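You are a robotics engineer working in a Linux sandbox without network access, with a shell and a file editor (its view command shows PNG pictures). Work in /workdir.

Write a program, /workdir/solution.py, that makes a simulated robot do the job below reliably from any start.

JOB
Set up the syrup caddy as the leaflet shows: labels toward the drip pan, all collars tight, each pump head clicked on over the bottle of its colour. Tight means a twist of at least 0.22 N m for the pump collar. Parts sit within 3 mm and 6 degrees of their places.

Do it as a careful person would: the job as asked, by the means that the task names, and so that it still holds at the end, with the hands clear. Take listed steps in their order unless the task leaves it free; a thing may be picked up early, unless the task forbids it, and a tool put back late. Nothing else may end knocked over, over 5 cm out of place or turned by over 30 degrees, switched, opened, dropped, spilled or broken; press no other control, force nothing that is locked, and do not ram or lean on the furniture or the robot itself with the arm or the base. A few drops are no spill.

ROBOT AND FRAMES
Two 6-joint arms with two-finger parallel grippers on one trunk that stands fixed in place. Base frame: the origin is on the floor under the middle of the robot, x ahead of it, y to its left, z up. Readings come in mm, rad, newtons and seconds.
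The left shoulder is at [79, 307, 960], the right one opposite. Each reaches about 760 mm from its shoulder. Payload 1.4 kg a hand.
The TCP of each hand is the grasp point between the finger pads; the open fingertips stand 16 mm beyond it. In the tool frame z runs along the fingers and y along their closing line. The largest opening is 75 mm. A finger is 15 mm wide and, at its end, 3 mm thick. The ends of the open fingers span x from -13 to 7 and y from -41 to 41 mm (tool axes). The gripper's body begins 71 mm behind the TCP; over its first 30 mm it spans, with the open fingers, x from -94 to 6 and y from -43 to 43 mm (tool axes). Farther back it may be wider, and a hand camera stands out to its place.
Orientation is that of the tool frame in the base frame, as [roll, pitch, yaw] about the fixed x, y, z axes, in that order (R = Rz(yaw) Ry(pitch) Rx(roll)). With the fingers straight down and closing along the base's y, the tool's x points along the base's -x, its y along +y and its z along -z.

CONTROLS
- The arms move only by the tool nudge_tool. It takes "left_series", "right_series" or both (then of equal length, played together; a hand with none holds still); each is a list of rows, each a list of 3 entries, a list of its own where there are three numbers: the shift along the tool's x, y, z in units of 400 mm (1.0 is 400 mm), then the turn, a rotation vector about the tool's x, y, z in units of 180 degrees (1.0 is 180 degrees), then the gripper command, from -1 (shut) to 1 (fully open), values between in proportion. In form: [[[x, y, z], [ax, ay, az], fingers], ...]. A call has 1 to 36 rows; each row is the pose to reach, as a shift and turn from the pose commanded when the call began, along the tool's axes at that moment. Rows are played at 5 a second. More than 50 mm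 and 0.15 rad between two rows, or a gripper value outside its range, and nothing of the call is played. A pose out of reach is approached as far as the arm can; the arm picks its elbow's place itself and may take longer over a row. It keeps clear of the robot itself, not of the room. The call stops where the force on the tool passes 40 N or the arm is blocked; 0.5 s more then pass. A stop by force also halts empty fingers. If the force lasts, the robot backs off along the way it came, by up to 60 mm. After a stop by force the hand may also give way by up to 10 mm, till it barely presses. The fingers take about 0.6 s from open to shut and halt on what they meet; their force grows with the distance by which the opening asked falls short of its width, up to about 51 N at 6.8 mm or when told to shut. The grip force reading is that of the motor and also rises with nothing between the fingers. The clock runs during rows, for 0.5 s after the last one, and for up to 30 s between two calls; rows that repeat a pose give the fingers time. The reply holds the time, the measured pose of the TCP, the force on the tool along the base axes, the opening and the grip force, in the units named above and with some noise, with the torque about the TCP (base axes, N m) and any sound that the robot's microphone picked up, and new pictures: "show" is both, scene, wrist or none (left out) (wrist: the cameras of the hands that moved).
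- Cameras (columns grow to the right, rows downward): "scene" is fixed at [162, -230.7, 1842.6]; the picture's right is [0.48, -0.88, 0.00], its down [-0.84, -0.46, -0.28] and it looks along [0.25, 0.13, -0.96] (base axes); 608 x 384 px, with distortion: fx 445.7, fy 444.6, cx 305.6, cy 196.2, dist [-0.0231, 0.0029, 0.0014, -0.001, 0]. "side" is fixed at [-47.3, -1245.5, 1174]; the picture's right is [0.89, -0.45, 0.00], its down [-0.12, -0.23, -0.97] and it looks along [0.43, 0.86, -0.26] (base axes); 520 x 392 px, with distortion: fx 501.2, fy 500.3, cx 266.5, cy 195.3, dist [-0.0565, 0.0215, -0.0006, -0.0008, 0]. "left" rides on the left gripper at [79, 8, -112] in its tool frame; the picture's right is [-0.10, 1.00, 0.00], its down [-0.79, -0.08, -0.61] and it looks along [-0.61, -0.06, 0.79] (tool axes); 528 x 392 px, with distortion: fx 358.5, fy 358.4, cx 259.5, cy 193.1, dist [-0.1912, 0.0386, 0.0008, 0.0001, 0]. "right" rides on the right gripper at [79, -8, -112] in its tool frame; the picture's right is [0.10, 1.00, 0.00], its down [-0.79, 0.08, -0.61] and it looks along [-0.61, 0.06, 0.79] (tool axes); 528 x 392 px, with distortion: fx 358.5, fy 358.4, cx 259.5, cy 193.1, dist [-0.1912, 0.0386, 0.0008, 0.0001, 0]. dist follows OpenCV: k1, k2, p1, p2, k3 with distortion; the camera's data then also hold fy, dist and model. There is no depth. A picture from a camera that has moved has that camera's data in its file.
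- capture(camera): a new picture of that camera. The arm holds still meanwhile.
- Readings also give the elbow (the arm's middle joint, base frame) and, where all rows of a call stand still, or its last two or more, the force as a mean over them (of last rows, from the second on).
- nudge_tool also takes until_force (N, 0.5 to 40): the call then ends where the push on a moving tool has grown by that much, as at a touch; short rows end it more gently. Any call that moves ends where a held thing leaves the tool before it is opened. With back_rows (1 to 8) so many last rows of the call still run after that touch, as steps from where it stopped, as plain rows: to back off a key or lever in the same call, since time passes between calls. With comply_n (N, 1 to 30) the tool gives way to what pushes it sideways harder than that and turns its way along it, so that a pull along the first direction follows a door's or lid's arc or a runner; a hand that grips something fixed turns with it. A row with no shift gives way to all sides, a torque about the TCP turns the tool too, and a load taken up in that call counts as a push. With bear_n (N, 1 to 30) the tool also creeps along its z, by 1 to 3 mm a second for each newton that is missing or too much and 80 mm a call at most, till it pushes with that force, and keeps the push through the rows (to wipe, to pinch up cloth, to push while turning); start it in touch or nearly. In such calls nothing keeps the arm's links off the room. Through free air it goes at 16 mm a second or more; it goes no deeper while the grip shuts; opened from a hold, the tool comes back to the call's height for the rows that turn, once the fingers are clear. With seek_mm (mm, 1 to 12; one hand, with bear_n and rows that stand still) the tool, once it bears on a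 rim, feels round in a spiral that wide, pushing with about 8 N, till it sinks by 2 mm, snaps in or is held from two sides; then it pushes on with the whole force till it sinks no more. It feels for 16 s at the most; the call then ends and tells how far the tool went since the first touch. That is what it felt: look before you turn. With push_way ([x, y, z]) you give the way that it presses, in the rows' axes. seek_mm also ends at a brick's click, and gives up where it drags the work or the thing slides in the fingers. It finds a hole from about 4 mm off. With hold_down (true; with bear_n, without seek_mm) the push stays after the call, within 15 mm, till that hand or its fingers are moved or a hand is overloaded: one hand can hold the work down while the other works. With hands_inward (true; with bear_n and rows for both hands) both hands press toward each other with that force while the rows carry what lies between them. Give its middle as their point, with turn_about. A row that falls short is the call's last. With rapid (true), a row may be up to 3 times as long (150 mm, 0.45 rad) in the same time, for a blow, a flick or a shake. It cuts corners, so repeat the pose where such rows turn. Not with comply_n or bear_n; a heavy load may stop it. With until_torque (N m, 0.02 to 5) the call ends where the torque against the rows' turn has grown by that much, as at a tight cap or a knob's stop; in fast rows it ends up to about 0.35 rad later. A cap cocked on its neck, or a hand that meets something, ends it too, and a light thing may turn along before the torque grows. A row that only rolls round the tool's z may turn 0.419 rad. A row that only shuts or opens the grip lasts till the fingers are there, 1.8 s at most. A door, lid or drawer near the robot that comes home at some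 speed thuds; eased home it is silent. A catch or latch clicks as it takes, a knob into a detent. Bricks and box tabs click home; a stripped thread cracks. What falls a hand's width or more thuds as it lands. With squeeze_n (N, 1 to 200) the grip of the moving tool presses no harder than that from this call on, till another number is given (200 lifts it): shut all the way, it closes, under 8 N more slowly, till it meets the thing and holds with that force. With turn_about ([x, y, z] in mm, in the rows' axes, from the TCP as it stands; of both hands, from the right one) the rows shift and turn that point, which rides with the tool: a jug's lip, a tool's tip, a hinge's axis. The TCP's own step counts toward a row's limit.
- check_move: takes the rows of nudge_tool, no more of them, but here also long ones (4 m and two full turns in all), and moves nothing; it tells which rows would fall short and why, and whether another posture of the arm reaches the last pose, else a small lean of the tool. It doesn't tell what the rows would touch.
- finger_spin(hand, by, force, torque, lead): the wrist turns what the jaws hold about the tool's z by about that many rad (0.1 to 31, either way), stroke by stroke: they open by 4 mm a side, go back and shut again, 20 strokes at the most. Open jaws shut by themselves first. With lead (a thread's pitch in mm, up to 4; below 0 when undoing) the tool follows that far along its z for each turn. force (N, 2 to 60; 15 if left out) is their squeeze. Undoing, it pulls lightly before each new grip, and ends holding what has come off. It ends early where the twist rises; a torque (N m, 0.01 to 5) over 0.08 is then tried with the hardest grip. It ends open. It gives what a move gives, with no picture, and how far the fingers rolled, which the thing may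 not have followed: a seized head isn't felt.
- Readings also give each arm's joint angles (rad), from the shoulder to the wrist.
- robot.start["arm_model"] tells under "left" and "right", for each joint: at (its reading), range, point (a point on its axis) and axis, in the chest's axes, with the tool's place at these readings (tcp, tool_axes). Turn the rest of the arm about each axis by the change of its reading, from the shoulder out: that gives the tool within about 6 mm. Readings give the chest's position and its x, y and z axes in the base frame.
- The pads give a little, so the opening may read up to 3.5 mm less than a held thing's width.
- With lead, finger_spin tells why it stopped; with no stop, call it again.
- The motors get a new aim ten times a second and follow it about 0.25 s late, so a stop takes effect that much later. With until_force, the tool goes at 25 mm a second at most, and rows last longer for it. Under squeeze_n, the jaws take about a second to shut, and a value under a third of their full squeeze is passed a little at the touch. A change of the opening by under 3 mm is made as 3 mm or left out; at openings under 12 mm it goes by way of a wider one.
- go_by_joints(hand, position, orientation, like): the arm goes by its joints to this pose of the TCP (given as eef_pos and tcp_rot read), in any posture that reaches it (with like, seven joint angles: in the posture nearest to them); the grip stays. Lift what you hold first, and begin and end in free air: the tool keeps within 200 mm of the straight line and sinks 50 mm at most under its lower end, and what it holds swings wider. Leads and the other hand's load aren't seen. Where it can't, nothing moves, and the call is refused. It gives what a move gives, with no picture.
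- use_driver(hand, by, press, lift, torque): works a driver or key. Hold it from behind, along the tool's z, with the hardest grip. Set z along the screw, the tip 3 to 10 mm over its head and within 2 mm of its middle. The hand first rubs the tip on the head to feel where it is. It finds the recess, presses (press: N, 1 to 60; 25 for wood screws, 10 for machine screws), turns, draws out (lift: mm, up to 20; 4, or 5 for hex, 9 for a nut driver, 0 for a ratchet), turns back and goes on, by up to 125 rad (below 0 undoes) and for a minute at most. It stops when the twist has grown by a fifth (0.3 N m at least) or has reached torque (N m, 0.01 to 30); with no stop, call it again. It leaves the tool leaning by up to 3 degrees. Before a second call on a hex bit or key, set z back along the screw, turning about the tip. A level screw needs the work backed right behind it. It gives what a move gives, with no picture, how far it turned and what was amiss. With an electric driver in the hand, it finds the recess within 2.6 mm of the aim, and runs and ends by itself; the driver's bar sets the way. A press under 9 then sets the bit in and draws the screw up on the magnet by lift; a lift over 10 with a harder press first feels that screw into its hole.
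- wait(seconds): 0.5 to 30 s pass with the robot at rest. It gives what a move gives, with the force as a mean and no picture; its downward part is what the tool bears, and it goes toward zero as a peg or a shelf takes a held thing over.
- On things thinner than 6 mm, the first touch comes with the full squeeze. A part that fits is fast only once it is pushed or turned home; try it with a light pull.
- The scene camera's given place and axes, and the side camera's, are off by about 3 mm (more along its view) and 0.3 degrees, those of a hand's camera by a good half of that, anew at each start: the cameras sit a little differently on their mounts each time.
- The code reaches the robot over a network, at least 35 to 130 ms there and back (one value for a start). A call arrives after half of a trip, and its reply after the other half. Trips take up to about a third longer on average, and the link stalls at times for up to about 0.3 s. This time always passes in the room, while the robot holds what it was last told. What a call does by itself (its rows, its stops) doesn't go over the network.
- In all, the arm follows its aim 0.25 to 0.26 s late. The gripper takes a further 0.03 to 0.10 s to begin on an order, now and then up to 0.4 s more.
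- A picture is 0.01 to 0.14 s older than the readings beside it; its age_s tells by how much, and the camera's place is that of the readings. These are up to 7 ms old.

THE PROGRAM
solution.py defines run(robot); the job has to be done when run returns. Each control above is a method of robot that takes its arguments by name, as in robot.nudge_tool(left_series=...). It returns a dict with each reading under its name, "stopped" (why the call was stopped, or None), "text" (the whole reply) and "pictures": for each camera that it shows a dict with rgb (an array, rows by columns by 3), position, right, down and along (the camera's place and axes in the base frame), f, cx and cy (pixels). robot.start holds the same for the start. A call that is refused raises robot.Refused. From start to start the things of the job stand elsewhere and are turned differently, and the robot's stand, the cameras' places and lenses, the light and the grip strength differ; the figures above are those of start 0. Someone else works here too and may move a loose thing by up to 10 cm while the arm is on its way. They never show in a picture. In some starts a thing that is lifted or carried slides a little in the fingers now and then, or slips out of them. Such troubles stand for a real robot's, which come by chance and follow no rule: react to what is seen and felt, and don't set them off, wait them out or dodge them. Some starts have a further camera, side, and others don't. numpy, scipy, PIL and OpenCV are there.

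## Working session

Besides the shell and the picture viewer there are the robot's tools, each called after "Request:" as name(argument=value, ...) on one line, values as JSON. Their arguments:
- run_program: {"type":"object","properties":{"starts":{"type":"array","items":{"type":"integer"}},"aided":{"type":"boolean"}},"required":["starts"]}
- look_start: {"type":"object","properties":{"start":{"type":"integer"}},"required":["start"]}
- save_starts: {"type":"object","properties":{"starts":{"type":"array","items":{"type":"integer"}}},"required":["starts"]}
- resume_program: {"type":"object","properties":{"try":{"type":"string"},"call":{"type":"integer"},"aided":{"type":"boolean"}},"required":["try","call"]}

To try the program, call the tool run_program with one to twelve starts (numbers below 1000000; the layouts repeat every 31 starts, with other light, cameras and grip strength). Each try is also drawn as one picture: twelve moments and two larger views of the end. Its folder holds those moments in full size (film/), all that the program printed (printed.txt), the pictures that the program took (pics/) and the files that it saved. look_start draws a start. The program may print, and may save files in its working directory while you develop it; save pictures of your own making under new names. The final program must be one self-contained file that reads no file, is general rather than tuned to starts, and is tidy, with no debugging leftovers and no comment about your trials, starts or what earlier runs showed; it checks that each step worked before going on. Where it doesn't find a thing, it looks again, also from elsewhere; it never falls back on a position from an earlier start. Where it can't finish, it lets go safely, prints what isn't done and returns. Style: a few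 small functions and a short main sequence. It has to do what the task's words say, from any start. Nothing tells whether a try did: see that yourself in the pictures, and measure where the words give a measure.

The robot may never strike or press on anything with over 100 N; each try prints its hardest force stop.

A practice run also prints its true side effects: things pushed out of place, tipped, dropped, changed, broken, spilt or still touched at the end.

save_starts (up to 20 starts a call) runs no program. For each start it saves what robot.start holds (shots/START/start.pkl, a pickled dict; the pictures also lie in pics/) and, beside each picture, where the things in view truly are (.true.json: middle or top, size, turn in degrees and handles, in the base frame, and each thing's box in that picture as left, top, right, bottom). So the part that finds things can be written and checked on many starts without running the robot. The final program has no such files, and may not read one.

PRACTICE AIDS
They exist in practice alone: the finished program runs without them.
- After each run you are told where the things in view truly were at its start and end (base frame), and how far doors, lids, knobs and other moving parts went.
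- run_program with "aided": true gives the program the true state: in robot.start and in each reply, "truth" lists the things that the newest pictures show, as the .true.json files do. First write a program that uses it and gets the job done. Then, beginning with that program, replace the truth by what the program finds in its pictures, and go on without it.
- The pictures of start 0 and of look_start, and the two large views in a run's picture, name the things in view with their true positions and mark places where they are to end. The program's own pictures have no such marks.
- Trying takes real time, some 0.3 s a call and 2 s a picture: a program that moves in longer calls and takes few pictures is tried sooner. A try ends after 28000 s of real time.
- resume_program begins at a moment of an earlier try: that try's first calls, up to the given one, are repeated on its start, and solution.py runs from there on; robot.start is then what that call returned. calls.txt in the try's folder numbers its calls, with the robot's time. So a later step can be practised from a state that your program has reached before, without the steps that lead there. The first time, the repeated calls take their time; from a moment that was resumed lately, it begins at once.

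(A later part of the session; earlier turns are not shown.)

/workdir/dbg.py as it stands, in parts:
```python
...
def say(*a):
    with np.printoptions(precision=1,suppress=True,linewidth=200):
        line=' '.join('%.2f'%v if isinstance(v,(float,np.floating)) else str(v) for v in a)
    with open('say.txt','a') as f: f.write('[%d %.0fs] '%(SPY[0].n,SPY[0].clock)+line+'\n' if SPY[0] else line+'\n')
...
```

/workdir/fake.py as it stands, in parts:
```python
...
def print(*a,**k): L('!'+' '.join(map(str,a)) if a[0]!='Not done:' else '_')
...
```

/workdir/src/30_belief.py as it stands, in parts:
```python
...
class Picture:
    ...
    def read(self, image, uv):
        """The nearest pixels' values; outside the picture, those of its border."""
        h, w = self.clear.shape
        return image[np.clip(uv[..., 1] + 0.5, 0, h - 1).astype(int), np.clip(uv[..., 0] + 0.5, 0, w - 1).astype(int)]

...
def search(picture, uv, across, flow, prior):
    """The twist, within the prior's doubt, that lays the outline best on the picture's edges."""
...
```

Request:
run_program(starts=[93,94,96,106,111,112,116,117,118,120,121,123], aided=true)

```text
start 93: the program ran to its end; ended at 1165 s after 610 calls; force stops 0; side effects: none; picture: runs/022_start93/film.png
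truly, at the start (base frame, mm): syrup caddy middle [529.0, -218.0, 761.0], turned -92.0 degrees; yellow syrup bottle middle [502.0, -42.0, 803.0], turned 173.0 degrees; syrup pump middle [479.0, -461.0, 819.0], turned -79.0 degrees; red syrup bottle middle [548.0, 140.0, 803.0], turned 167.0 degrees; syrup pump middle [538.0, -449.0, 819.0], turned -79.0 degrees; blue syrup bottle middle [589.0, 34.0, 803.0], turned 38.0 degrees; syrup pump middle [597.0, -438.0, 819.0], turned -79.0 degrees; steel drip pan middle [333.0, -394.0, 749.0], turned 99.0 degrees; pump collar middle [404.0, 84.0, 748.0], turned -157.0 degrees; yellow pump head middle [475.0, 151.0, 752.0], turned -18.0 degrees; pump collar middle [370.0, -253.0, 748.0], turned 165.0 degrees; red pump head middle [435.0, -38.0, 752.0], turned -11.0 degrees; pump collar middle [408.0, -181.0, 748.0], turned -61.0 degrees; blue pump head middle [367.0, 3.0, 752.0], turned -20.0 degrees; white welcome box right back ear middle [385.0, 476.0, 741.0], turned to 0.0 degrees (shut 90.0, open 0.0); white welcome box right lid wing middle [394.0, 362.0, 741.0], turned to 0.0 degrees (shut 90.0, open 0.0)
truly, at the end (base frame, mm): syrup caddy middle [488.0, -248.0, 761.0], turned -89.0 degrees; yellow syrup bottle middle [515.0, -169.0, 815.0], turned -89.0 degrees; syrup pump middle [515.0, -169.0, 845.0], turned -44.0 degrees; red syrup bottle middle [517.0, -249.0, 815.0], turned -89.0 degrees; syrup pump middle [517.0, -248.0, 845.0], turned -55.0 degrees; blue syrup bottle middle [517.0, -326.0, 815.0], turned -91.0 degrees; syrup pump middle [518.0, -326.0, 845.0], turned -59.0 degrees; steel drip pan middle [451.0, -250.0, 761.0], turned 92.0 degrees; pump collar middle [517.0, -326.0, 876.0], turned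 142.0 degrees; yellow pump head middle [500.0, -169.0, 912.0], turned -89.0 degrees; pump collar middle [515.0, -169.0, 876.0], turned 94.0 degrees; red pump head middle [503.0, -248.0, 912.0], turned -89.0 degrees; pump collar middle [517.0, -249.0, 876.0], turned -147.0 degrees; blue pump head middle [503.0, -326.0, 912.0], turned -89.0 degrees; white welcome box right back ear middle [385.0, 476.0, 741.0], turned to 0.0 degrees (shut 90.0, open 0.0); white welcome box right side middle [385.0, 592.0, 741.0], turned to 0.0 degrees (shut 90.0, open 0.0)
truly, parts that move: white welcome box right back ear turns from 90 (shut) to 0 (open) degrees: 0 at the start, 0 to 0 on the way, 0 at the end; white welcome box right lid wing turns from 90 (shut) to 0 (open) degrees: 0 at the start, 0 to 0 on the way, 0 at the end; white welcome box right side turns from 90 (shut) to 0 (open) degrees: 0 at the start, 0 to 0 on the way, 0 at the end; white welcome box lid flap turns from 90 (shut) to 0 (open) degrees: 0 at the start, 0 to 0 on the way, 0 at the end; white welcome box lid turns from 90 (shut) to 0 (open) degrees: 0 at the start, 0 to 0 on the way, 0 at the end; white welcome box left lid wing turns from 90 (shut) to 0 (open) degrees: 0 at the start, 0 to 0 on the way, 0 at the end
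put_pan: the pan has moved

start 94: the program ran to its end; ended at 1226 s after 632 calls; force stops 0; side effects: none; picture: runs/022_start94/film.png
truly, at the start (base frame, mm): syrup caddy middle [574.0, -161.0, 761.0], turned 103.0 degrees; yellow syrup bottle middle [514.0, 44.0, 803.0], turned 72.0 degrees; syrup pump middle [495.0, -345.0, 819.0], turned -93.0 degrees; red syrup bottle middle [464.0, 253.0, 803.0], turned 87.0 degrees; syrup pump middle [555.0, -348.0, 819.0], turned -93.0 degrees; blue syrup bottle middle [592.0, 85.0, 803.0], turned 35.0 degrees; syrup pump middle [615.0, -351.0, 819.0], turned -93.0 degrees; steel drip pan middle [441.0, -161.0, 749.0], turned -86.0 degrees; pump collar middle [367.0, 228.0, 748.0], turned 95.0 degrees; yellow pump head middle [455.0, 112.0, 752.0], turned 68.0 degrees; pump collar middle [596.0, 240.0, 748.0], turned 157.0 degrees; red pump head middle [385.0, 145.0, 752.0], turned 21.0 degrees; pump collar middle [365.0, -149.0, 748.0], turned -165.0 degrees; blue pump head middle [373.0, 341.0, 752.0], turned -71.0 degrees; white welcome box right lid wing middle [444.0, 462.0, 741.0], turned to 0.0 degrees (shut 90.0, open 0.0); white welcome box right back ear middle [435.0, 576.0, 741.0], turned to 0.0 degrees (shut 90.0, open 0.0)
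truly, at the end (base frame, mm): syrup caddy middle [478.0, -147.0, 761.0], turned 102.0 degrees; yellow syrup bottle middle [468.0, -230.0, 815.0], turned 102.0 degrees; syrup pump middle [469.0, -229.0, 845.0], turned -76.0 degrees; red syrup bottle middle [452.0, -152.0, 815.0], turned 102.0 degrees; syrup pump middle [452.0, -151.0, 845.0], turned -62.0 degrees; blue syrup bottle middle [435.0, -76.0, 815.0], turned 102.0 degrees; syrup pump middle [436.0, -75.0, 845.0], turned -65.0 degrees; steel drip pan middle [516.0, -138.0, 761.0], turned -78.0 degrees; pump collar middle [435.0, -76.0, 876.0], turned 107.0 degrees; yellow pump head middle [483.0, -226.0, 913.0], turned 102.0 degrees; pump collar middle [452.0, -152.0, 876.0], turned 91.0 degrees; red pump head middle [466.0, -148.0, 913.0], turned 102.0 degrees; pump collar middle [468.0, -230.0, 876.0], turned 116.0 degrees; blue pump head middle [450.0, -71.0, 913.0], turned 106.0 degrees; white welcome box right lid wing middle [444.0, 462.0, 741.0], turned to 0.0 degrees (shut 90.0, open 0.0); white welcome box right back ear middle [435.0, 576.0, 741.0], turned to 0.0 degrees (shut 90.0, open 0.0)
truly, parts that move: white welcome box right lid wing turns from 90 (shut) to 0 (open) degrees: 0 at the start, 0 to 0 on the way, 0 at the end; white welcome box right back ear turns from 90 (shut) to 0 (open) degrees: 0 at the start, 0 to 0 on the way, 0 at the end; white welcome box lid flap turns from 90 (shut) to 0 (open) degrees: 0 at the start, 0 to 0 on the way, 0 at the end; white welcome box lid turns from 90 (shut) to 0 (open) degrees: 0 at the start, 0 to 0 on the way, 0 at the end; white welcome box left lid wing turns from 90 (shut) to 0 (open) degrees: 0 at the start, 0 to 0 on the way, 0 at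 the end

start 96: the program ran to its end; ended at 1230 s after 644 calls; force stops 0; side effects: none; picture: runs/022_start96/film.png
truly, at the start (base frame, mm): syrup caddy middle [531.0, -17.0, 761.0], turned -75.0 degrees; yellow syrup bottle middle [343.0, 162.0, 803.0], turned -67.0 degrees; syrup pump middle [481.0, -229.0, 819.0], turned -90.0 degrees; red syrup bottle middle [523.0, 437.0, 803.0], turned -7.0 degrees; syrup pump middle [541.0, -229.0, 819.0], turned -90.0 degrees; blue syrup bottle middle [549.0, 260.0, 803.0], turned -68.0 degrees; syrup pump middle [601.0, -229.0, 819.0], turned -90.0 degrees; steel drip pan middle [386.0, -141.0, 749.0], turned -90.0 degrees; pump collar middle [351.0, 52.0, 748.0], turned 116.0 degrees; yellow pump head middle [342.0, 468.0, 752.0], turned -91.0 degrees; pump collar middle [547.0, 342.0, 748.0], turned 31.0 degrees; red pump head middle [343.0, 265.0, 752.0], turned -102.0 degrees; pump collar middle [413.0, 220.0, 748.0], turned 165.0 degrees; blue pump head middle [608.0, 442.0, 752.0], turned -26.0 degrees; pump rack middle [541.0, -229.0, 796.0], turned 0.0 degrees; white welcome box lid flap middle [495.0, 509.0, 741.0], turned to 0.0 degrees (shut 90.0, open 0.0)
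truly, at the end (base frame, mm): syrup caddy middle [426.0, -56.0, 761.0], turned -78.0 degrees; yellow syrup bottle middle [437.0, 26.0, 815.0], turned -80.0 degrees; syrup pump middle [437.0, 26.0, 845.0], turned -64.0 degrees; red syrup bottle middle [454.0, -50.0, 815.0], turned -79.0 degrees; syrup pump middle [454.0, -50.0, 845.0], turned -74.0 degrees; blue syrup bottle middle [470.0, -126.0, 815.0], turned -79.0 degrees; syrup pump middle [470.0, -126.0, 845.0], turned -59.0 degrees; steel drip pan middle [389.0, -65.0, 761.0], turned -78.0 degrees; pump collar middle [437.0, 26.0, 876.0], turned 25.0 degrees; yellow pump head middle [423.0, 23.0, 912.0], turned -78.0 degrees; pump collar middle [470.0, -126.0, 876.0], turned -60.0 degrees; red pump head middle [440.0, -53.0, 912.0], turned -78.0 degrees; pump collar middle [454.0, -50.0, 876.0], turned 59.0 degrees; blue pump head middle [456.0, -129.0, 912.0], turned -78.0 degrees; white welcome box right lid wing middle [395.0, 612.0, 741.0], turned to 0.0 degrees (shut 90.0, open 0.0); white welcome box lid flap middle [495.0, 509.0, 741.0], turned to 0.0 degrees (shut 90.0, open 0.0)
truly, parts that move: white welcome box lid flap turns from 90 (shut) to 0 (open) degrees: 0 at the start, 0 to 0 on the way, 0 at the end; white welcome box right lid wing turns from 90 (shut) to 0 (open) degrees: 0 at the start, 0 to 0 on the way, 0 at the end; white welcome box lid turns from 90 (shut) to 0 (open) degrees: 0 at the start, 0 to 0 on the way, 0 at the end; white welcome box left lid wing turns from 90 (shut) to 0 (open) degrees: 0 at the start, 0 to 0 on the way, 0 at the end

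start 106: the program ran to its end; ended at 1231 s after 639 calls; force stops 0; side effects: none; picture: runs/022_start106/film.png
truly, at the start (base frame, mm): syrup caddy middle [539.0, -152.0, 761.0], turned 74.0 degrees; yellow syrup bottle middle [350.0, 144.0, 803.0], turned -148.0 degrees; syrup pump middle [464.0, -359.0, 819.0], turned -92.0 degrees; red syrup bottle middle [569.0, 255.0, 803.0], turned -85.0 degrees; syrup pump middle [524.0, -361.0, 819.0], turned -92.0 degrees; blue syrup bottle middle [542.0, 41.0, 803.0], turned 135.0 degrees; syrup pump middle [584.0, -364.0, 819.0], turned -92.0 degrees; steel drip pan middle [345.0, -266.0, 749.0], turned -97.0 degrees; pump collar middle [331.0, 234.0, 748.0], turned 53.0 degrees; yellow pump head middle [321.0, -74.0, 752.0], turned 129.0 degrees; pump collar middle [364.0, 346.0, 748.0], turned -148.0 degrees; red pump head middle [604.0, 159.0, 752.0], turned -121.0 degrees; pump collar middle [478.0, 177.0, 748.0], turned 92.0 degrees; blue pump head middle [488.0, 258.0, 752.0], turned -40.0 degrees; white welcome box right lid wing middle [394.0, 462.0, 741.0], turned to 0.0 degrees (shut 90.0, open 0.0); white welcome box right back ear middle [385.0, 576.0, 741.0], turned to 0.0 degrees (shut 90.0, open 0.0)
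truly, at the end (base frame, mm): syrup caddy middle [473.0, -145.0, 761.0], turned 77.0 degrees; yellow syrup bottle middle [430.0, -215.0, 815.0], turned 77.0 degrees; syrup pump middle [430.0, -215.0, 845.0], turned -74.0 degrees; red syrup bottle middle [447.0, -138.0, 815.0], turned 77.0 degrees; syrup pump middle [447.0, -139.0, 845.0], turned -72.0 degrees; blue syrup bottle middle [463.0, -63.0, 815.0], turned 77.0 degrees; syrup pump middle [463.0, -63.0, 845.0], turned -61.0 degrees; steel drip pan middle [509.0, -154.0, 761.0], turned -102.0 degrees; pump collar middle [463.0, -63.0, 876.0], turned 68.0 degrees; yellow pump head middle [445.0, -218.0, 912.0], turned 77.0 degrees; pump collar middle [447.0, -138.0, 876.0], turned 66.0 degrees; red pump head middle [461.0, -142.0, 913.0], turned 78.0 degrees; pump collar middle [430.0, -215.0, 876.0], turned 27.0 degrees; blue pump head middle [477.0, -66.0, 913.0], turned 78.0 degrees; white welcome box right lid wing middle [394.0, 462.0, 741.0], turned to 0.0 degrees (shut 90.0, open 0.0); white welcome box right back ear middle [385.0, 576.0, 741.0], turned to 0.0 degrees (shut 90.0, open 0.0)
truly, parts that move: white welcome box right lid wing turns from 90 (shut) to 0 (open) degrees: 0 at the start, 0 to 0 on the way, 0 at the end; white welcome box right back ear turns from 90 (shut) to 0 (open) degrees: 0 at the start, 0 to 0 on the way, 0 at the end; white welcome box lid flap turns from 90 (shut) to 0 (open) degrees: 0 at the start, 0 to 0 on the way, 0 at the end; white welcome box left lid wing turns from 90 (shut) to 0 (open) degrees: 0 at the start, 0 to 0 on the way, 0 at the end; white welcome box lid turns from 90 (shut) to 0 (open) degrees: 0 at the start, 0 to 0 on the way, 0 at the end

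start 111: the program ran to its end; ended at 1247 s after 634 calls; force stops 0; side effects: none; picture: runs/022_start111/film.png
truly, at the start (base frame, mm): syrup caddy middle [555.0, -110.0, 761.0], turned -91.0 degrees; yellow syrup bottle middle [527.0, 102.0, 803.0], turned -83.0 degrees; syrup pump middle [373.0, -313.0, 819.0], turned -79.0 degrees; red syrup bottle middle [367.0, 369.0, 803.0], turned 80.0 degrees; syrup pump middle [432.0, -301.0, 819.0], turned -79.0 degrees; blue syrup bottle middle [532.0, 196.0, 803.0], turned 33.0 degrees; syrup pump middle [490.0, -289.0, 819.0], turned -79.0 degrees; steel drip pan middle [379.0, -131.0, 749.0], turned -138.0 degrees; pump collar middle [491.0, 344.0, 748.0], turned 178.0 degrees; yellow pump head middle [351.0, 35.0, 752.0], turned -27.0 degrees; pump collar middle [520.0, 287.0, 748.0], turned -12.0 degrees; red pump head middle [383.0, 161.0, 752.0], turned -118.0 degrees; pump collar middle [460.0, 150.0, 748.0], turned 8.0 degrees; blue pump head middle [350.0, 251.0, 752.0], turned 63.0 degrees; pump rack middle [432.0, -301.0, 796.0], turned 11.0 degrees; white welcome box lid flap middle [495.0, 409.0, 741.0], turned to 0.0 degrees (shut 90.0, open 0.0)
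truly, at the end (base frame, mm): syrup caddy middle [414.0, -116.0, 761.0], turned -94.0 degrees; yellow syrup bottle middle [449.0, -40.0, 815.0], turned -95.0 degrees; syrup pump middle [449.0, -40.0, 845.0], turned -51.0 degrees; red syrup bottle middle [443.0, -117.0, 815.0], turned -94.0 degrees; syrup pump middle [444.0, -117.0, 845.0], turned -45.0 degrees; blue syrup bottle middle [437.0, -196.0, 815.0], turned -94.0 degrees; syrup pump middle [437.0, -196.0, 845.0], turned -65.0 degrees; steel drip pan middle [376.0, -114.0, 761.0], turned -94.0 degrees; pump collar middle [443.0, -117.0, 876.0], turned 69.0 degrees; yellow pump head middle [434.0, -39.0, 912.0], turned -95.0 degrees; pump collar middle [449.0, -40.0, 876.0], turned -71.0 degrees; red pump head middle [429.0, -116.0, 912.0], turned -94.0 degrees; pump collar middle [437.0, -196.0, 876.0], turned -39.0 degrees; blue pump head middle [423.0, -194.0, 912.0], turned -96.0 degrees; white welcome box right lid wing middle [394.0, 512.0, 741.0], turned to 0.0 degrees (shut 90.0, open 0.0); white welcome box right back ear middle [385.0, 626.0, 741.0], turned to 0.0 degrees (shut 90.0, open 0.0)
truly, parts that move: white welcome box lid flap turns from 90 (shut) to 0 (open) degrees: 0 at the start, 0 to 0 on the way, 0 at the end; white welcome box right lid wing turns from 90 (shut) to 0 (open) degrees: 0 at the start, 0 to 0 on the way, 0 at the end; white welcome box right back ear turns from 90 (shut) to 0 (open) degrees: 0 at the start, 0 to 0 on the way, 0 at the end; white welcome box lid turns from 90 (shut) to 0 (open) degrees: 0 at the start, 0 to 0 on the way, 0 at the end

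start 112: the program ran to its end; ended at 1165 s after 616 calls; force stops 0; side effects: none; picture: runs/022_start112/film.png
truly, at the start (base frame, mm): syrup caddy middle [543.0, -116.0, 761.0], turned -95.0 degrees; yellow syrup bottle middle [502.0, 118.0, 803.0], turned -151.0 degrees; syrup pump middle [447.0, -359.0, 819.0], turned -84.0 degrees; red syrup bottle middle [597.0, 80.0, 803.0], turned 174.0 degrees; syrup pump middle [507.0, -354.0, 819.0], turned -84.0 degrees; blue syrup bottle middle [390.0, 131.0, 803.0], turned -36.0 degrees; syrup pump middle [566.0, -348.0, 819.0], turned -84.0 degrees; steel drip pan middle [413.0, -81.0, 749.0], turned -90.0 degrees; pump collar middle [364.0, 230.0, 748.0], turned -162.0 degrees; yellow pump head middle [481.0, 209.0, 752.0], turned 91.0 degrees; pump collar middle [315.0, -2.0, 748.0], turned -47.0 degrees; red pump head middle [339.0, -167.0, 752.0], turned -5.0 degrees; pump collar middle [615.0, 181.0, 748.0], turned 155.0 degrees; blue pump head middle [570.0, 292.0, 752.0], turned -172.0 degrees; white welcome box right lid wing middle [394.0, 462.0, 741.0], turned to 0.0 degrees (shut 90.0, open 0.0); white welcome box right back ear middle [385.0, 576.0, 741.0], turned to 0.0 degrees (shut 90.0, open 0.0)
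truly, at the end (base frame, mm): syrup caddy middle [436.0, -145.0, 761.0], turned -90.0 degrees; yellow syrup bottle middle [465.0, -66.0, 815.0], turned -91.0 degrees; syrup pump middle [466.0, -66.0, 845.0], turned -47.0 degrees; red syrup bottle middle [465.0, -144.0, 815.0], turned -90.0 degrees; syrup pump middle [465.0, -144.0, 845.0], turned -48.0 degrees; blue syrup bottle middle [464.0, -223.0, 815.0], turned -90.0 degrees; syrup pump middle [464.0, -223.0, 845.0], turned -60.0 degrees; steel drip pan middle [399.0, -145.0, 761.0], turned -90.0 degrees; pump collar middle [465.0, -66.0, 876.0], turned -148.0 degrees; yellow pump head middle [451.0, -66.0, 913.0], turned -91.0 degrees; pump collar middle [465.0, -144.0, 876.0], turned -119.0 degrees; red pump head middle [451.0, -144.0, 912.0], turned -91.0 degrees; pump collar middle [464.0, -223.0, 876.0], turned 147.0 degrees; blue pump head middle [449.0, -223.0, 913.0], turned -91.0 degrees; white welcome box right lid wing middle [394.0, 462.0, 741.0], turned to 0.0 degrees (shut 90.0, open 0.0); white welcome box right back ear middle [385.0, 576.0, 741.0], turned to 0.0 degrees (shut 90.0, open 0.0)
truly, parts that move: white welcome box right lid wing turns from 90 (shut) to 0 (open) degrees: 0 at the start, 0 to 0 on the way, 0 at the end; white welcome box right back ear turns from 90 (shut) to 0 (open) degrees: 0 at the start, 0 to 0 on the way, 0 at the end; white welcome box lid flap turns from 90 (shut) to 0 (open) degrees: 0 at the start, 0 to 0 on the way, 0 at the end; white welcome box lid turns from 90 (shut) to 0 (open) degrees: 0 at the start, 0 to 0 on the way, 0 at the end; white welcome box left lid wing turns from 90 (shut) to 0 (open) degrees: 0 at the start, 0 to 0 on the way, 0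 at the end

start 116: the program ran to its end; ended at 1116 s after 580 calls; force stops 0; side effects: none; picture: runs/022_start116/film.png
truly, at the start (base frame, mm): syrup caddy middle [549.0, -180.0, 761.0], turned -102.0 degrees; yellow syrup bottle middle [504.0, 22.0, 803.0], turned -57.0 degrees; syrup pump middle [372.0, -421.0, 819.0], turned -74.0 degrees; red syrup bottle middle [561.0, 189.0, 803.0], turned -50.0 degrees; syrup pump middle [430.0, -404.0, 819.0], turned -74.0 degrees; blue syrup bottle middle [454.0, 207.0, 803.0], turned -8.0 degrees; syrup pump middle [488.0, -388.0, 819.0], turned -74.0 degrees; steel drip pan middle [398.0, -183.0, 749.0], turned -92.0 degrees; pump collar middle [311.0, 64.0, 748.0], turned 121.0 degrees; yellow pump head middle [371.0, 301.0, 752.0], turned -168.0 degrees; pump collar middle [328.0, -16.0, 748.0], turned -52.0 degrees; red pump head middle [424.0, 54.0, 752.0], turned -44.0 degrees; pump collar middle [328.0, -123.0, 748.0], turned -38.0 degrees; blue pump head middle [343.0, 203.0, 752.0], turned -82.0 degrees; white welcome box right lid wing middle [394.0, 412.0, 741.0], turned to 0.0 degrees (shut 90.0, open 0.0); white welcome box right back ear middle [385.0, 526.0, 741.0], turned to 0.0 degrees (shut 90.0, open 0.0)
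truly, at the end (base frame, mm): syrup caddy middle [439.0, -189.0, 761.0], turned -98.0 degrees; yellow syrup bottle middle [478.0, -116.0, 815.0], turned -100.0 degrees; syrup pump middle [478.0, -115.0, 845.0], turned -27.0 degrees; red syrup bottle middle [467.0, -193.0, 815.0], turned -99.0 degrees; syrup pump middle [467.0, -193.0, 845.0], turned -52.0 degrees; blue syrup bottle middle [456.0, -270.0, 815.0], turned -98.0 degrees; syrup pump middle [456.0, -269.0, 845.0], turned -52.0 degrees; steel drip pan middle [402.0, -185.0, 761.0], turned -98.0 degrees; pump collar middle [456.0, -270.0, 876.0], turned 57.0 degrees; yellow pump head middle [463.0, -113.0, 912.0], turned -98.0 degrees; pump collar middle [467.0, -193.0, 876.0], turned -131.0 degrees; red pump head middle [452.0, -191.0, 912.0], turned -98.0 degrees; pump collar middle [478.0, -116.0, 876.0], turned -122.0 degrees; blue pump head middle [441.0, -267.0, 912.0], turned -98.0 degrees; white welcome box right back ear middle [385.0, 526.0, 741.0], turned to 0.0 degrees (shut 90.0, open 0.0); pump rack middle [429.0, -405.0, 796.0], turned 15.0 degrees
truly, parts that move: white welcome box right lid wing turns from 90 (shut) to 0 (open) degrees: 0 at the start, 0 to 0 on the way, 0 at the end; white welcome box right back ear turns from 90 (shut) to 0 (open) degrees: 0 at the start, 0 to 0 on the way, 0 at the end; white welcome box lid flap turns from 90 (shut) to 0 (open) degrees: 0 at the start, 0 to 0 on the way, 0 at the end; white welcome box left lid wing turns from 90 (shut) to 0 (open) degrees: 0 at the start, 0 to 0 on the way, 0 at the end; white welcome box lid turns from 90 (shut) to 0 (open) degrees: 0 at the start, 0 to 0 on the way, 0 at the end
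put_head: the yellow head has moved

start 117: the program ran to its end; ended at 1201 s after 635 calls; force stops 0; side effects: none; picture: runs/022_start117/film.png
truly, at the start (base frame, mm): syrup caddy middle [482.0, -229.0, 761.0], turned -94.0 degrees; yellow syrup bottle middle [373.0, 154.0, 803.0], turned 101.0 degrees; syrup pump middle [374.0, -438.0, 819.0], turned -93.0 degrees; red syrup bottle middle [481.0, 169.0, 803.0], turned 63.0 degrees; syrup pump middle [434.0, -441.0, 819.0], turned -93.0 degrees; blue syrup bottle middle [484.0, 33.0, 803.0], turned -15.0 degrees; syrup pump middle [494.0, -444.0, 819.0], turned -93.0 degrees; steel drip pan middle [269.0, -278.0, 749.0], turned -90.0 degrees; pump collar middle [516.0, -60.0, 748.0], turned -132.0 degrees; yellow pump head middle [353.0, 42.0, 752.0], turned 98.0 degrees; pump collar middle [361.0, -38.0, 748.0], turned 2.0 degrees; red pump head middle [357.0, -130.0, 752.0], turned 112.0 degrees; pump collar middle [441.0, -40.0, 748.0], turned 53.0 degrees; blue pump head middle [292.0, 102.0, 752.0], turned 95.0 degrees; white welcome box right lid wing middle [344.0, 362.0, 741.0], turned to 0.0 degrees (shut 90.0, open 0.0); white welcome box right back ear middle [335.0, 476.0, 741.0], turned to 0.0 degrees (shut 90.0, open 0.0)
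truly, at the end (base frame, mm): syrup caddy middle [471.0, -239.0, 761.0], turned -92.0 degrees; yellow syrup bottle middle [502.0, -163.0, 815.0], turned -92.0 degrees; syrup pump middle [503.0, -163.0, 845.0], turned -63.0 degrees; red syrup bottle middle [499.0, -240.0, 815.0], turned -93.0 degrees; syrup pump middle [500.0, -240.0, 845.0], turned -49.0 degrees; blue syrup bottle middle [497.0, -318.0, 815.0], turned -94.0 degrees; syrup pump middle [497.0, -318.0, 845.0], turned -75.0 degrees; steel drip pan middle [433.0, -238.0, 761.0], turned -92.0 degrees; pump collar middle [499.0, -240.0, 876.0], turned -166.0 degrees; yellow pump head middle [488.0, -162.0, 912.0], turned -92.0 degrees; pump collar middle [497.0, -318.0, 876.0], turned -30.0 degrees; red pump head middle [485.0, -239.0, 912.0], turned -92.0 degrees; pump collar middle [502.0, -163.0, 876.0], turned 23.0 degrees; blue pump head middle [482.0, -317.0, 912.0], turned -92.0 degrees; white welcome box right back ear middle [335.0, 476.0, 741.0], turned to 0.0 degrees (shut 90.0, open 0.0); white welcome box right side middle [335.0, 592.0, 741.0], turned to 0.0 degrees (shut 90.0, open 0.0)
truly, parts that move: white welcome box right lid wing turns from 90 (shut) to 0 (open) degrees: 0 at the start, 0 to 0 on the way, 0 at the end; white welcome box right back ear turns from 90 (shut) to 0 (open) degrees: 0 at the start, 0 to 0 on the way, 0 at the end; white welcome box lid flap turns from 90 (shut) to 0 (open) degrees: 0 at the start, 0 to 0 on the way, 0 at the end; white welcome box right side turns from 90 (shut) to 0 (open) degrees: 0 at the start, 0 to 0 on the way, 0 at the end; white welcome box lid turns from 90 (shut) to 0 (open) degrees: 0 at the start, 0 to 0 on the way, 0 at the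 end
put_pan: stopped in row 6 (right hand): the held thing left the tool; the commanded pose is now the measured one
put_head: the red head has moved

start 118: the program ran to its end; ended at 1165 s after 603 calls; force stops 0; side effects: none; picture: runs/022_start118/film.png
truly, at the start (base frame, mm): syrup caddy middle [609.0, -210.0, 761.0], turned -91.0 degrees; yellow syrup bottle middle [573.0, -29.0, 803.0], turned -119.0 degrees; syrup pump middle [407.0, -426.0, 819.0], turned -81.0 degrees; red syrup bottle middle [620.0, 136.0, 803.0], turned 26.0 degrees; syrup pump middle [466.0, -417.0, 819.0], turned -81.0 degrees; blue syrup bottle middle [652.0, 250.0, 803.0], turned 178.0 degrees; syrup pump middle [525.0, -407.0, 819.0], turned -81.0 degrees; steel drip pan middle [435.0, -231.0, 749.0], turned 132.0 degrees; pump collar middle [478.0, 36.0, 748.0], turned 164.0 degrees; yellow pump head middle [381.0, 184.0, 752.0], turned 126.0 degrees; pump collar middle [459.0, 116.0, 748.0], turned 110.0 degrees; red pump head middle [401.0, -30.0, 752.0], turned 72.0 degrees; pump collar middle [537.0, 142.0, 748.0], turned 88.0 degrees; blue pump head middle [401.0, 42.0, 752.0], turned -160.0 degrees; white welcome box right lid wing middle [444.0, 412.0, 741.0], turned to 0.0 degrees (shut 90.0, open 0.0); pump rack middle [466.0, -417.0, 796.0], turned 9.0 degrees
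truly, at the end (base frame, mm): syrup caddy middle [470.0, -234.0, 761.0], turned -93.0 degrees; yellow syrup bottle middle [502.0, -158.0, 815.0], turned -94.0 degrees; syrup pump middle [502.0, -157.0, 845.0], turned -49.0 degrees; red syrup bottle middle [498.0, -236.0, 815.0], turned -93.0 degrees; syrup pump middle [499.0, -236.0, 845.0], turned -48.0 degrees; blue syrup bottle middle [494.0, -314.0, 815.0], turned -93.0 degrees; syrup pump middle [495.0, -314.0, 845.0], turned -80.0 degrees; steel drip pan middle [432.0, -233.0, 761.0], turned -93.0 degrees; pump collar middle [498.0, -236.0, 876.0], turned 117.0 degrees; yellow pump head middle [487.0, -157.0, 912.0], turned -93.0 degrees; pump collar middle [494.0, -314.0, 876.0], turned 48.0 degrees; red pump head middle [484.0, -235.0, 912.0], turned -93.0 degrees; pump collar middle [502.0, -158.0, 876.0], turned 31.0 degrees; blue pump head middle [480.0, -313.0, 912.0], turned -93.0 degrees; pump rack middle [465.0, -417.0, 796.0], turned 8.0 degrees; white welcome box right back ear middle [435.0, 526.0, 741.0], turned to 0.0 degrees (shut 90.0, open 0.0)
truly, parts that move: white welcome box right lid wing turns from 90 (shut) to 0 (open) degrees: 0 at the start, 0 to 0 on the way, 0 at the end; white welcome box right back ear turns from 90 (shut) to 0 (open) degrees: 0 at the start, 0 to 0 on the way, 0 at the end; white welcome box lid flap turns from 90 (shut) to 0 (open) degrees: 0 at the start, 0 to 0 on the way, 0 at the end; white welcome box lid turns from 90 (shut) to 0 (open) degrees: 0 at the start, 0 to 0 on the way, 0 at the end; white welcome box left lid wing turns from 90 (shut) to 0 (open) degrees: 0 at the start, 0 to 0 on the way, 0 at the end
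put_head: the yellow head has moved

start 120: the program ran to its end; ended at 1189 s after 629 calls; force stops 0; side effects: none; picture: runs/022_start120/film.png
truly, at the start (base frame, mm): syrup caddy middle [481.0, -83.0, 761.0], turned -90.0 degrees; yellow syrup bottle middle [439.0, 270.0, 803.0], turned -4.0 degrees; syrup pump middle [397.0, -334.0, 819.0], turned -89.0 degrees; red syrup bottle middle [513.0, 249.0, 803.0], turned 100.0 degrees; syrup pump middle [457.0, -333.0, 819.0], turned -89.0 degrees; blue syrup bottle middle [597.0, 86.0, 803.0], turned 69.0 degrees; syrup pump middle [517.0, -332.0, 819.0], turned -89.0 degrees; steel drip pan middle [344.0, -56.0, 749.0], turned 68.0 degrees; pump collar middle [386.0, 362.0, 748.0], turned 20.0 degrees; yellow pump head middle [355.0, 114.0, 752.0], turned -170.0 degrees; pump collar middle [520.0, 341.0, 748.0], turned -91.0 degrees; red pump head middle [420.0, 110.0, 752.0], turned -44.0 degrees; pump collar middle [527.0, 137.0, 748.0], turned 114.0 degrees; blue pump head middle [412.0, 194.0, 752.0], turned -65.0 degrees; pump rack middle [457.0, -333.0, 796.0], turned 1.0 degrees; white welcome box lid flap middle [495.0, 409.0, 741.0], turned to 0.0 degrees (shut 90.0, open 0.0)
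truly, at the end (base frame, mm): syrup caddy middle [426.0, -115.0, 761.0], turned -86.0 degrees; yellow syrup bottle middle [449.0, -35.0, 815.0], turned -86.0 degrees; syrup pump middle [449.0, -35.0, 845.0], turned -58.0 degrees; red syrup bottle middle [453.0, -113.0, 815.0], turned -88.0 degrees; syrup pump middle [454.0, -113.0, 845.0], turned -61.0 degrees; blue syrup bottle middle [459.0, -190.0, 815.0], turned -86.0 degrees; syrup pump middle [459.0, -191.0, 845.0], turned -57.0 degrees; steel drip pan middle [389.0, -119.0, 761.0], turned 94.0 degrees; pump collar middle [453.0, -113.0, 876.0], turned -110.0 degrees; yellow pump head middle [435.0, -36.0, 912.0], turned -87.0 degrees; pump collar middle [449.0, -35.0, 876.0], turned -142.0 degrees; red pump head middle [440.0, -114.0, 912.0], turned -87.0 degrees; pump collar middle [459.0, -190.0, 876.0], turned 76.0 degrees; blue pump head middle [445.0, -191.0, 912.0], turned -87.0 degrees; white welcome box right lid wing middle [394.0, 512.0, 741.0], turned to 0.0 degrees (shut 90.0, open 0.0); white welcome box right back ear middle [385.0, 626.0, 741.0], turned to 0.0 degrees (shut 90.0, open 0.0)
truly, parts that move: white welcome box lid flap turns from 90 (shut) to 0 (open) degrees: 0 at the start, 0 to 0 on the way, 0 at the end; white welcome box right lid wing turns from 90 (shut) to 0 (open) degrees: 0 at the start, 0 to 0 on the way, 0 at the end; white welcome box right back ear turns from 90 (shut) to 0 (open) degrees: 0 at the start, 0 to 0 on the way, 0 at the end; white welcome box lid turns from 90 (shut) to 0 (open) degrees: 0 at the start, 0 to 0 on the way, 0 at the end
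put_head: the blue head does not show where it was

start 121: the program ran to its end; ended at 1242 s after 625 calls; force stops 0; side effects: none; picture: runs/022_start121/film.png
truly, at the start (base frame, mm): syrup caddy middle [452.0, -165.0, 761.0], turned -101.0 degrees; yellow syrup bottle middle [260.0, 124.0, 803.0], turned 38.0 degrees; syrup pump middle [330.0, -351.0, 819.0], turned -94.0 degrees; red syrup bottle middle [485.0, 303.0, 803.0], turned 131.0 degrees; syrup pump middle [390.0, -356.0, 819.0], turned -94.0 degrees; blue syrup bottle middle [493.0, 60.0, 803.0], turned -4.0 degrees; syrup pump middle [449.0, -360.0, 819.0], turned -94.0 degrees; steel drip pan middle [294.0, -121.0, 749.0], turned 92.0 degrees; pump collar middle [221.0, 222.0, 748.0], turned 0.0 degrees; yellow pump head middle [388.0, 135.0, 752.0], turned -104.0 degrees; pump collar middle [377.0, 37.0, 748.0], turned 34.0 degrees; red pump head middle [216.0, -49.0, 752.0], turned 165.0 degrees; pump collar middle [498.0, 129.0, 748.0], turned 16.0 degrees; blue pump head middle [294.0, 277.0, 752.0], turned -84.0 degrees; pump rack middle [390.0, -356.0, 796.0], turned -4.0 degrees; white welcome box lid flap middle [395.0, 359.0, 741.0], turned to 0.0 degrees (shut 90.0, open 0.0)
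truly, at the end (base frame, mm): syrup caddy middle [432.0, -162.0, 761.0], turned -99.0 degrees; yellow syrup bottle middle [473.0, -90.0, 815.0], turned -99.0 degrees; syrup pump middle [473.0, -89.0, 845.0], turned -71.0 degrees; red syrup bottle middle [461.0, -167.0, 815.0], turned -99.0 degrees; syrup pump middle [461.0, -166.0, 845.0], turned -69.0 degrees; blue syrup bottle middle [448.0, -244.0, 815.0], turned -100.0 degrees; syrup pump middle [448.0, -244.0, 845.0], turned -86.0 degrees; steel drip pan middle [394.0, -158.0, 761.0], turned 81.0 degrees; pump collar middle [461.0, -167.0, 876.0], turned -64.0 degrees; yellow pump head middle [458.0, -87.0, 912.0], turned -99.0 degrees; pump collar middle [448.0, -244.0, 876.0], turned -17.0 degrees; red pump head middle [447.0, -164.0, 912.0], turned -99.0 degrees; pump collar middle [473.0, -90.0, 876.0], turned -38.0 degrees; blue pump head middle [433.0, -242.0, 912.0], turned -99.0 degrees; white welcome box right lid wing middle [294.0, 462.0, 741.0], turned to 0.0 degrees (shut 90.0, open 0.0); white welcome box right back ear middle [285.0, 576.0, 741.0], turned to 0.0 degrees (shut 90.0, open 0.0)
truly, parts that move: white welcome box lid flap turns from 90 (shut) to 0 (open) degrees: 0 at the start, 0 to 0 on the way, 0 at the end; white welcome box right lid wing turns from 90 (shut) to 0 (open) degrees: 0 at the start, 0 to 0 on the way, 0 at the end; white welcome box right back ear turns from 90 (shut) to 0 (open) degrees: 0 at the start, 0 to 0 on the way, 0 at the end; white welcome box lid turns from 90 (shut) to 0 (open) degrees: 0 at the start, 0 to 0 on the way, 0 at the end; white welcome box left lid wing turns from 90 (shut) to 0 (open) degrees: 0 at the start, 0 to 0 on the way, 0 at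 the end

start 123: the program ran to its end; ended at 1116 s after 580 calls; force stops 0; side effects: none; picture: runs/022_start123/film.png
truly, at the start (base frame, mm): syrup caddy middle [474.0, -371.0, 761.0], turned -78.0 degrees; yellow syrup bottle middle [520.0, -140.0, 803.0], turned 49.0 degrees; syrup pump middle [420.0, -550.0, 819.0], turned -90.0 degrees; red syrup bottle middle [561.0, 113.0, 803.0], turned 162.0 degrees; syrup pump middle [480.0, -550.0, 819.0], turned -90.0 degrees; blue syrup bottle middle [284.0, -240.0, 803.0], turned 30.0 degrees; syrup pump middle [540.0, -550.0, 819.0], turned -90.0 degrees; steel drip pan middle [318.0, -411.0, 749.0], turned -92.0 degrees; pump collar middle [271.0, -97.0, 748.0], turned -155.0 degrees; yellow pump head middle [408.0, -30.0, 752.0], turned 35.0 degrees; pump collar middle [252.0, 123.0, 748.0], turned 77.0 degrees; red pump head middle [531.0, -3.0, 752.0], turned -134.0 degrees; pump collar middle [390.0, 65.0, 748.0], turned 12.0 degrees; blue pump head middle [281.0, -8.0, 752.0], turned 60.0 degrees; white welcome box right back ear middle [335.0, 376.0, 741.0], turned to 0.0 degrees (shut 90.0, open 0.0); white welcome box right side middle [335.0, 492.0, 741.0], turned to 0.0 degrees (shut 90.0, open 0.0)
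truly, at the end (base frame, mm): syrup caddy middle [463.0, -360.0, 761.0], turned -80.0 degrees; yellow syrup bottle middle [477.0, -278.0, 815.0], turned -80.0 degrees; syrup pump middle [478.0, -278.0, 845.0], turned -47.0 degrees; red syrup bottle middle [492.0, -356.0, 815.0], turned -80.0 degrees; syrup pump middle [491.0, -356.0, 845.0], turned -62.0 degrees; blue syrup bottle middle [505.0, -433.0, 815.0], turned -80.0 degrees; syrup pump middle [505.0, -433.0, 845.0], turned -81.0 degrees; steel drip pan middle [426.0, -366.0, 761.0], turned -80.0 degrees; pump collar middle [477.0, -278.0, 876.0], turned 102.0 degrees; yellow pump head middle [463.0, -280.0, 912.0], turned -80.0 degrees; pump collar middle [505.0, -433.0, 876.0], turned -30.0 degrees; red pump head middle [477.0, -359.0, 912.0], turned -80.0 degrees; pump collar middle [492.0, -356.0, 876.0], turned -52.0 degrees; blue pump head middle [491.0, -435.0, 912.0], turned -80.0 degrees; white welcome box right side middle [335.0, 492.0, 741.0], turned to 0.0 degrees (shut 90.0, open 0.0); white welcome box right front ear middle [335.0, 609.0, 741.0], turned to -0.0 degrees (shut 90.0, open 0.0)
truly, parts that move: white welcome box right back ear turns from 90 (shut) to 0 (open) degrees: 0 at the start, 0 to 0 on the way, 0 at the end; white welcome box right side turns from 90 (shut) to 0 (open) degrees: 0 at the start, 0 to 0 on the way, 0 at the end; white welcome box right front ear turns from 90 (shut) to 0 (open) degrees: -0 at the start, -0 to -0 on the way, -0 at the end; white welcome box right lid wing turns from 90 (shut) to 0 (open) degrees: 0 at the start, 0 to 0 on the way, 0 at the end; white welcome box lid flap turns from 90 (shut) to 0 (open) degrees: 0 at the start, 0 to 0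 on the way, 0 at the end; white welcome box lid turns from 90 (shut) to 0 (open) degrees: 0 at the start, 0 to 0 on the way, 0 at the end; white welcome box left lid wing turns from 90 (shut) to 0 (open) degrees: 0 at the start, 0 to 0 on the way, 0 at the end
put_head: the red head has moved
```

```bash
cd /workdir; cat > t57.py <<'E'
import re,glob,sys,numpy as np
for f in sorted(glob.glob('runs/%s_start*/say.txt'%sys.argv[1])):
    out=[];cur=None
    for l in open(f):
        if '== ' in l:
            if cur: out.append(cur)
            cur=[] if 'tighten' in l else None
        if cur is not None:
            m=re.search(r' tw .* M\[[^,]*, [^,]*, ([^\]]*)\]',l)
            if m: cur.append(m.group(1))
            if 'torque' in l: cur.append('|')
    print(f[5:17],*[' '.join(c)+' ;; ' for c in out])
E
python3 t57.py 022; grep -h "XX\|!!" runs/022_*/say.txt | sed 's/\[[^]]*\] //' | cut -c1-90| sort | uniq -c; awk '/== put_head 2/{p=1} p' runs/022_start94/say.txt | grep -v "   h \|   f " | cut -c1-190 | head -30
```

```text
022_start106 | 0.16 0.35 0.57 0.07 ;;  | 0.18 0.31 0.39 0.58 0.02 ;;  | 0.21 0.44 0.59 0.08 ;; 
022_start111 | 0.17 0.52 0.04 ;;  | 0.19 0.34 0.42 0.58 0.0 ;;  | 0.2 0.39 0.54 0.01 ;; 
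022_start112 | 0.19 0.26 0.38 0.3 0.31 0.44 0.58 0.05 ;;  | 0.22 0.38 0.33 0.25 0.46 -0.01 ;;  | 0.22 0.47 0.02 ;; 
022_start116 | 0.24 0.37 0.68 0.04 ;;  | 0.17 0.31 0.47 -0.01 ;;  | 0.19 0.38 0.58 -0.01 ;; 
022_start117 | 0.15 0.39 0.57 0.05 ;;  | 0.25 0.35 0.19 0.44 0.66 0.03 ;;  | 0.19 0.35 0.55 0.02 ;; 
022_start118 | 0.16 0.35 0.43 0.4 0.51 0.06 ;;  | 0.18 0.29 0.53 0.02 ;;  | 0.27 0.4 0.55 0.04 ;; 
022_start120 | 0.18 0.49 0.0 ;;  | 0.25 0.41 0.46 0.0 ;;  | 0.15 0.28 0.49 0.02 ;; 
022_start121 | 0.13 0.3 0.38 0.39 0.22 0.47 0.05 ;;  | 0.14 0.33 0.59 0.07 ;;  | 0.19 0.27 0.44 0.62 0.06 ;; 
022_start123 | 0.15 0.44 0.53 0.05 ;;  | 0.3 0.39 0.58 0.03 ;;  | 0.17 0.18 0.34 0.46 0.02 ;; 
022_start93/ | 0.27 0.48 0.05 ;;  | 0.06 0.1 0.2 0.37 0.57 0.04 ;;  | 0.15 0.37 0.54 0.01 ;; 
022_start94/ | 0.18 0.4 0.68 0.02 ;;  | 0.12 0.18 0.3 0.44 0.5 0.02 ;;  | 0.17 0.41 0.54 -0.04 ;; 
022_start96/ | 0.24 0.43 0.44 0.56 0.07 ;;  | 0.2 0.36 0.54 0.03 ;;  | 0.2 0.37 0.61 0.04 ;; 
      1 !! nudge_tool ('stopped in row 6 (right hand): the held thing left the tool; the commanded
     36 !! nudge_tool (None, ['heard: snap'])
     36 !! nudge_tool torque
      1 XX stopped in row 6 (right hand): the held thing left the tool; the commanded pose is now 
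      1 XX the blue head does not show where it was
      1 XX the pan has moved
      2 XX the red head has moved
      2 XX the yellow head has moved
[590 1150s] == put_head 2 real 1845 cpu 73
[590 1150s] pick blue head left tilt 15 cost 4.27 to [400.  45. 740.]
[593 1159s]   look blue head q=0.79 true[373 341 752] z740 yaw-71 tilt0 e-t[1.3 3.5 0.7] dyaw -0.0 | caddy None
[595 1161s]   look blue head q=0.80 true[373 341 752] z740 yaw-71 tilt0 e-t[1.3 3.5 0.7] dyaw -0.0 | caddy None
[598 1165s]   reached miss [-0.1 -0.1 -0.3]
[600 1168s]   picked w 25.70
[602 1174s]   look blue head q=0.91 true[407  56 775] z762 yaw150 tilt1 e-t[ 1.7  3.  -0.5] dyaw -0.0 | caddy 0.53
[608 1181s]   look blue head q=0.84 true[403  57 752] z740 yaw150 tilt0 e-t[2.4 3.1 0.5] dyaw -0.1 | caddy 0.59
[608 1181s] pick blue head right tilt 15 cost 1.95 to [437. -72. 901.]
[612 1192s]   look blue head q=0.83 true[403  57 752] z740 yaw150 tilt0 e-t[2.4 3.1 0.5] dyaw -0.2 | caddy None
[614 1194s]   look blue head q=0.83 true[403  57 752] z740 yaw150 tilt0 e-t[2.4 3.1 0.5] dyaw -0.2 | caddy None
[615 1197s]   reached miss [ 1.   0.9 -0.7]
[617 1200s]   picked w 26.00
[620 1204s]   look blue head q=0.82 true[450 -73 934] z922 yaw102 tilt0 e-t[1.3 2.8 0.9] dyaw -2.8 | caddy 0.75 rel [-0.   0.7 22.1  0.3 -0.7 -3.1]
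[621 1207s]   lined [-0.4 -0.1 16.  -0.   0.1 -0.4]
[624 1214s]   bear 14 [-0.2  0.1  1.7 -1.2 -0.4  0. ] tip[437.  -72.3 913.3] lag[-10.8  -4.9 -22.4] F[-0.5, -1.0, 15.2] M[0.0, 0.0, 0.01] w26.0
[625 1217s] !! nudge_tool (None, ['heard: snap'])
[625 1217s]   bear 22 [-0.1 -0.1 -3.7 -0.6 -0.2  0. ] tip[437.3 -72.2 908. ] lag[-20.4 -11.6 -39.8] F[-1.7, -0.3, 22.2] M[-0.01, 0.08, 0.03] w26.0
[626 1218s]   fitted [-0.3 -0.1 -0.6 -0.9 -0.2 -0. ] tip[437.3 -72.3 911. ] lag[ 0.   0.5 -3.6] F[-1.7, -1.8, -1.1] M[0.09, -0.03, -0.03] w26.0
[630 1222s]   look blue head q=0.83 true[450 -71 913] z900 yaw106 tilt1 e-t[1.6 2.9 0.2] dyaw -0.5 | caddy 0.76
[630 1222s] == retire real 1979 cpu 78
[632 1226s]      caddy q=0.76 true[ 478 -147  761] z740 yaw102 tilt0 e-t[2.8 3.5 0.1] dyaw 0.4
[632 1226s]      rack q=-
[632 1226s]      pan q=0.78 true[ 516 -138  761] z752 yaw-78 tilt0 e-t[ 2.4  3.2 -0.5] dyaw 0.3
[632 1226s]      yellow bottle q=- true[ 468 -230  815] z752 yaw102 tilt0 e-t[2.3 4.2 0.7] dyaw -2.2 [ 0.  -4.5 -4.9 -3.5]
[632 1226s]      red bottle q=- true[ 452 -152  815] z752 yaw102 tilt0 e-t[1.4 2.7 0.6] dyaw -1.3 [-0.6  0.1 -4.3 -4.6]
[632 1226s]      blue bottle q=0.77 true[435 -76 815] z752 yaw102 tilt0 e-t[1.6 2.9 0.5] dyaw -1.7 [  0.5   0.  -11.5  -3. ]
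[632 1226s]      yellow head q=0.64 true[ 483 -226  913] z900 yaw102 tilt0 e-t[ 2.   3.1 -0.2] dyaw 0.4
[632 1226s]      red head q=0.81 true[ 466 -148  913] z900 yaw102 tilt1 e-t[2.4 2.9 0.1] dyaw 0.3
[632 1226s]      blue head q=0.83 true[450 -71 913] z900 yaw106 tilt1 e-t[1.6 2.9 0.2] dyaw -0.5
```

```bash
cd /workdir && python3 show.py 022_start94 614 620 && python3 - <<'E'
import re,glob,numpy as np
for run in('021','022'):
  v=[];w=[]
  for f in sorted(glob.glob('/workdir/runs/%s_start*/say.txt'%run)):
    s=open(f).read()
    v+=[float(x) for x in re.findall(r'look \w+ head q.*dyaw (\S+) \| caddy \S+ rel',s)]
    end=s.split('== retire')[-1];c=re.search(r'caddy q.*yaw(-?\d+) ',end)
    if c: w+=[(int(x)-int(c.group(1))+180)%360-180 for x in re.findall(r'head q.*? yaw(-?\d+) ',end)]
  print(np.sort(v),sorted(w))
E
```

```text
[-1.  -1.  -1.  -0.9 -0.8 -0.6 -0.6 -0.4 -0.4 -0.4 -0.4 -0.4 -0.2 -0.2
 -0.2 -0.1 -0.  -0.  -0.   0.1  0.1  0.2  0.2  0.2  0.3  0.3  0.4  0.4
  0.5  0.6  0.6  0.7  0.7  0.8  0.9  0.9  1. ] [-174, -82, -52, -35, -1, -1, -1, -1, -1, -1, -1, -1, 0, 0, 0, 0, 0, 0, 0, 0, 0, 0, 0, 0, 0, 0, 0, 0, 0, 0, 0, 0, 0, 0, 1]
[-2.8 -1.8 -1.  -1.  -0.9 -0.9 -0.8 -0.7 -0.7 -0.7 -0.7 -0.6 -0.4 -0.4
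 -0.3 -0.2 -0.2 -0.1 -0.1 -0.1  0.   0.  -0.   0.1  0.1  0.1  0.3  0.3
  0.3  0.3  0.4  0.4  0.5  0.6  0.7  0.8  0.8  0.8  0.8  0.9  0.9  1.2] [-2, -1, -1, -1, -1, -1, -1, -1, 0, 0, 0, 0, 0, 0, 0, 0, 0, 0, 0, 0, 0, 0, 0, 0, 0, 0, 0, 0, 0, 0, 0, 0, 0, 1, 1, 4]
```

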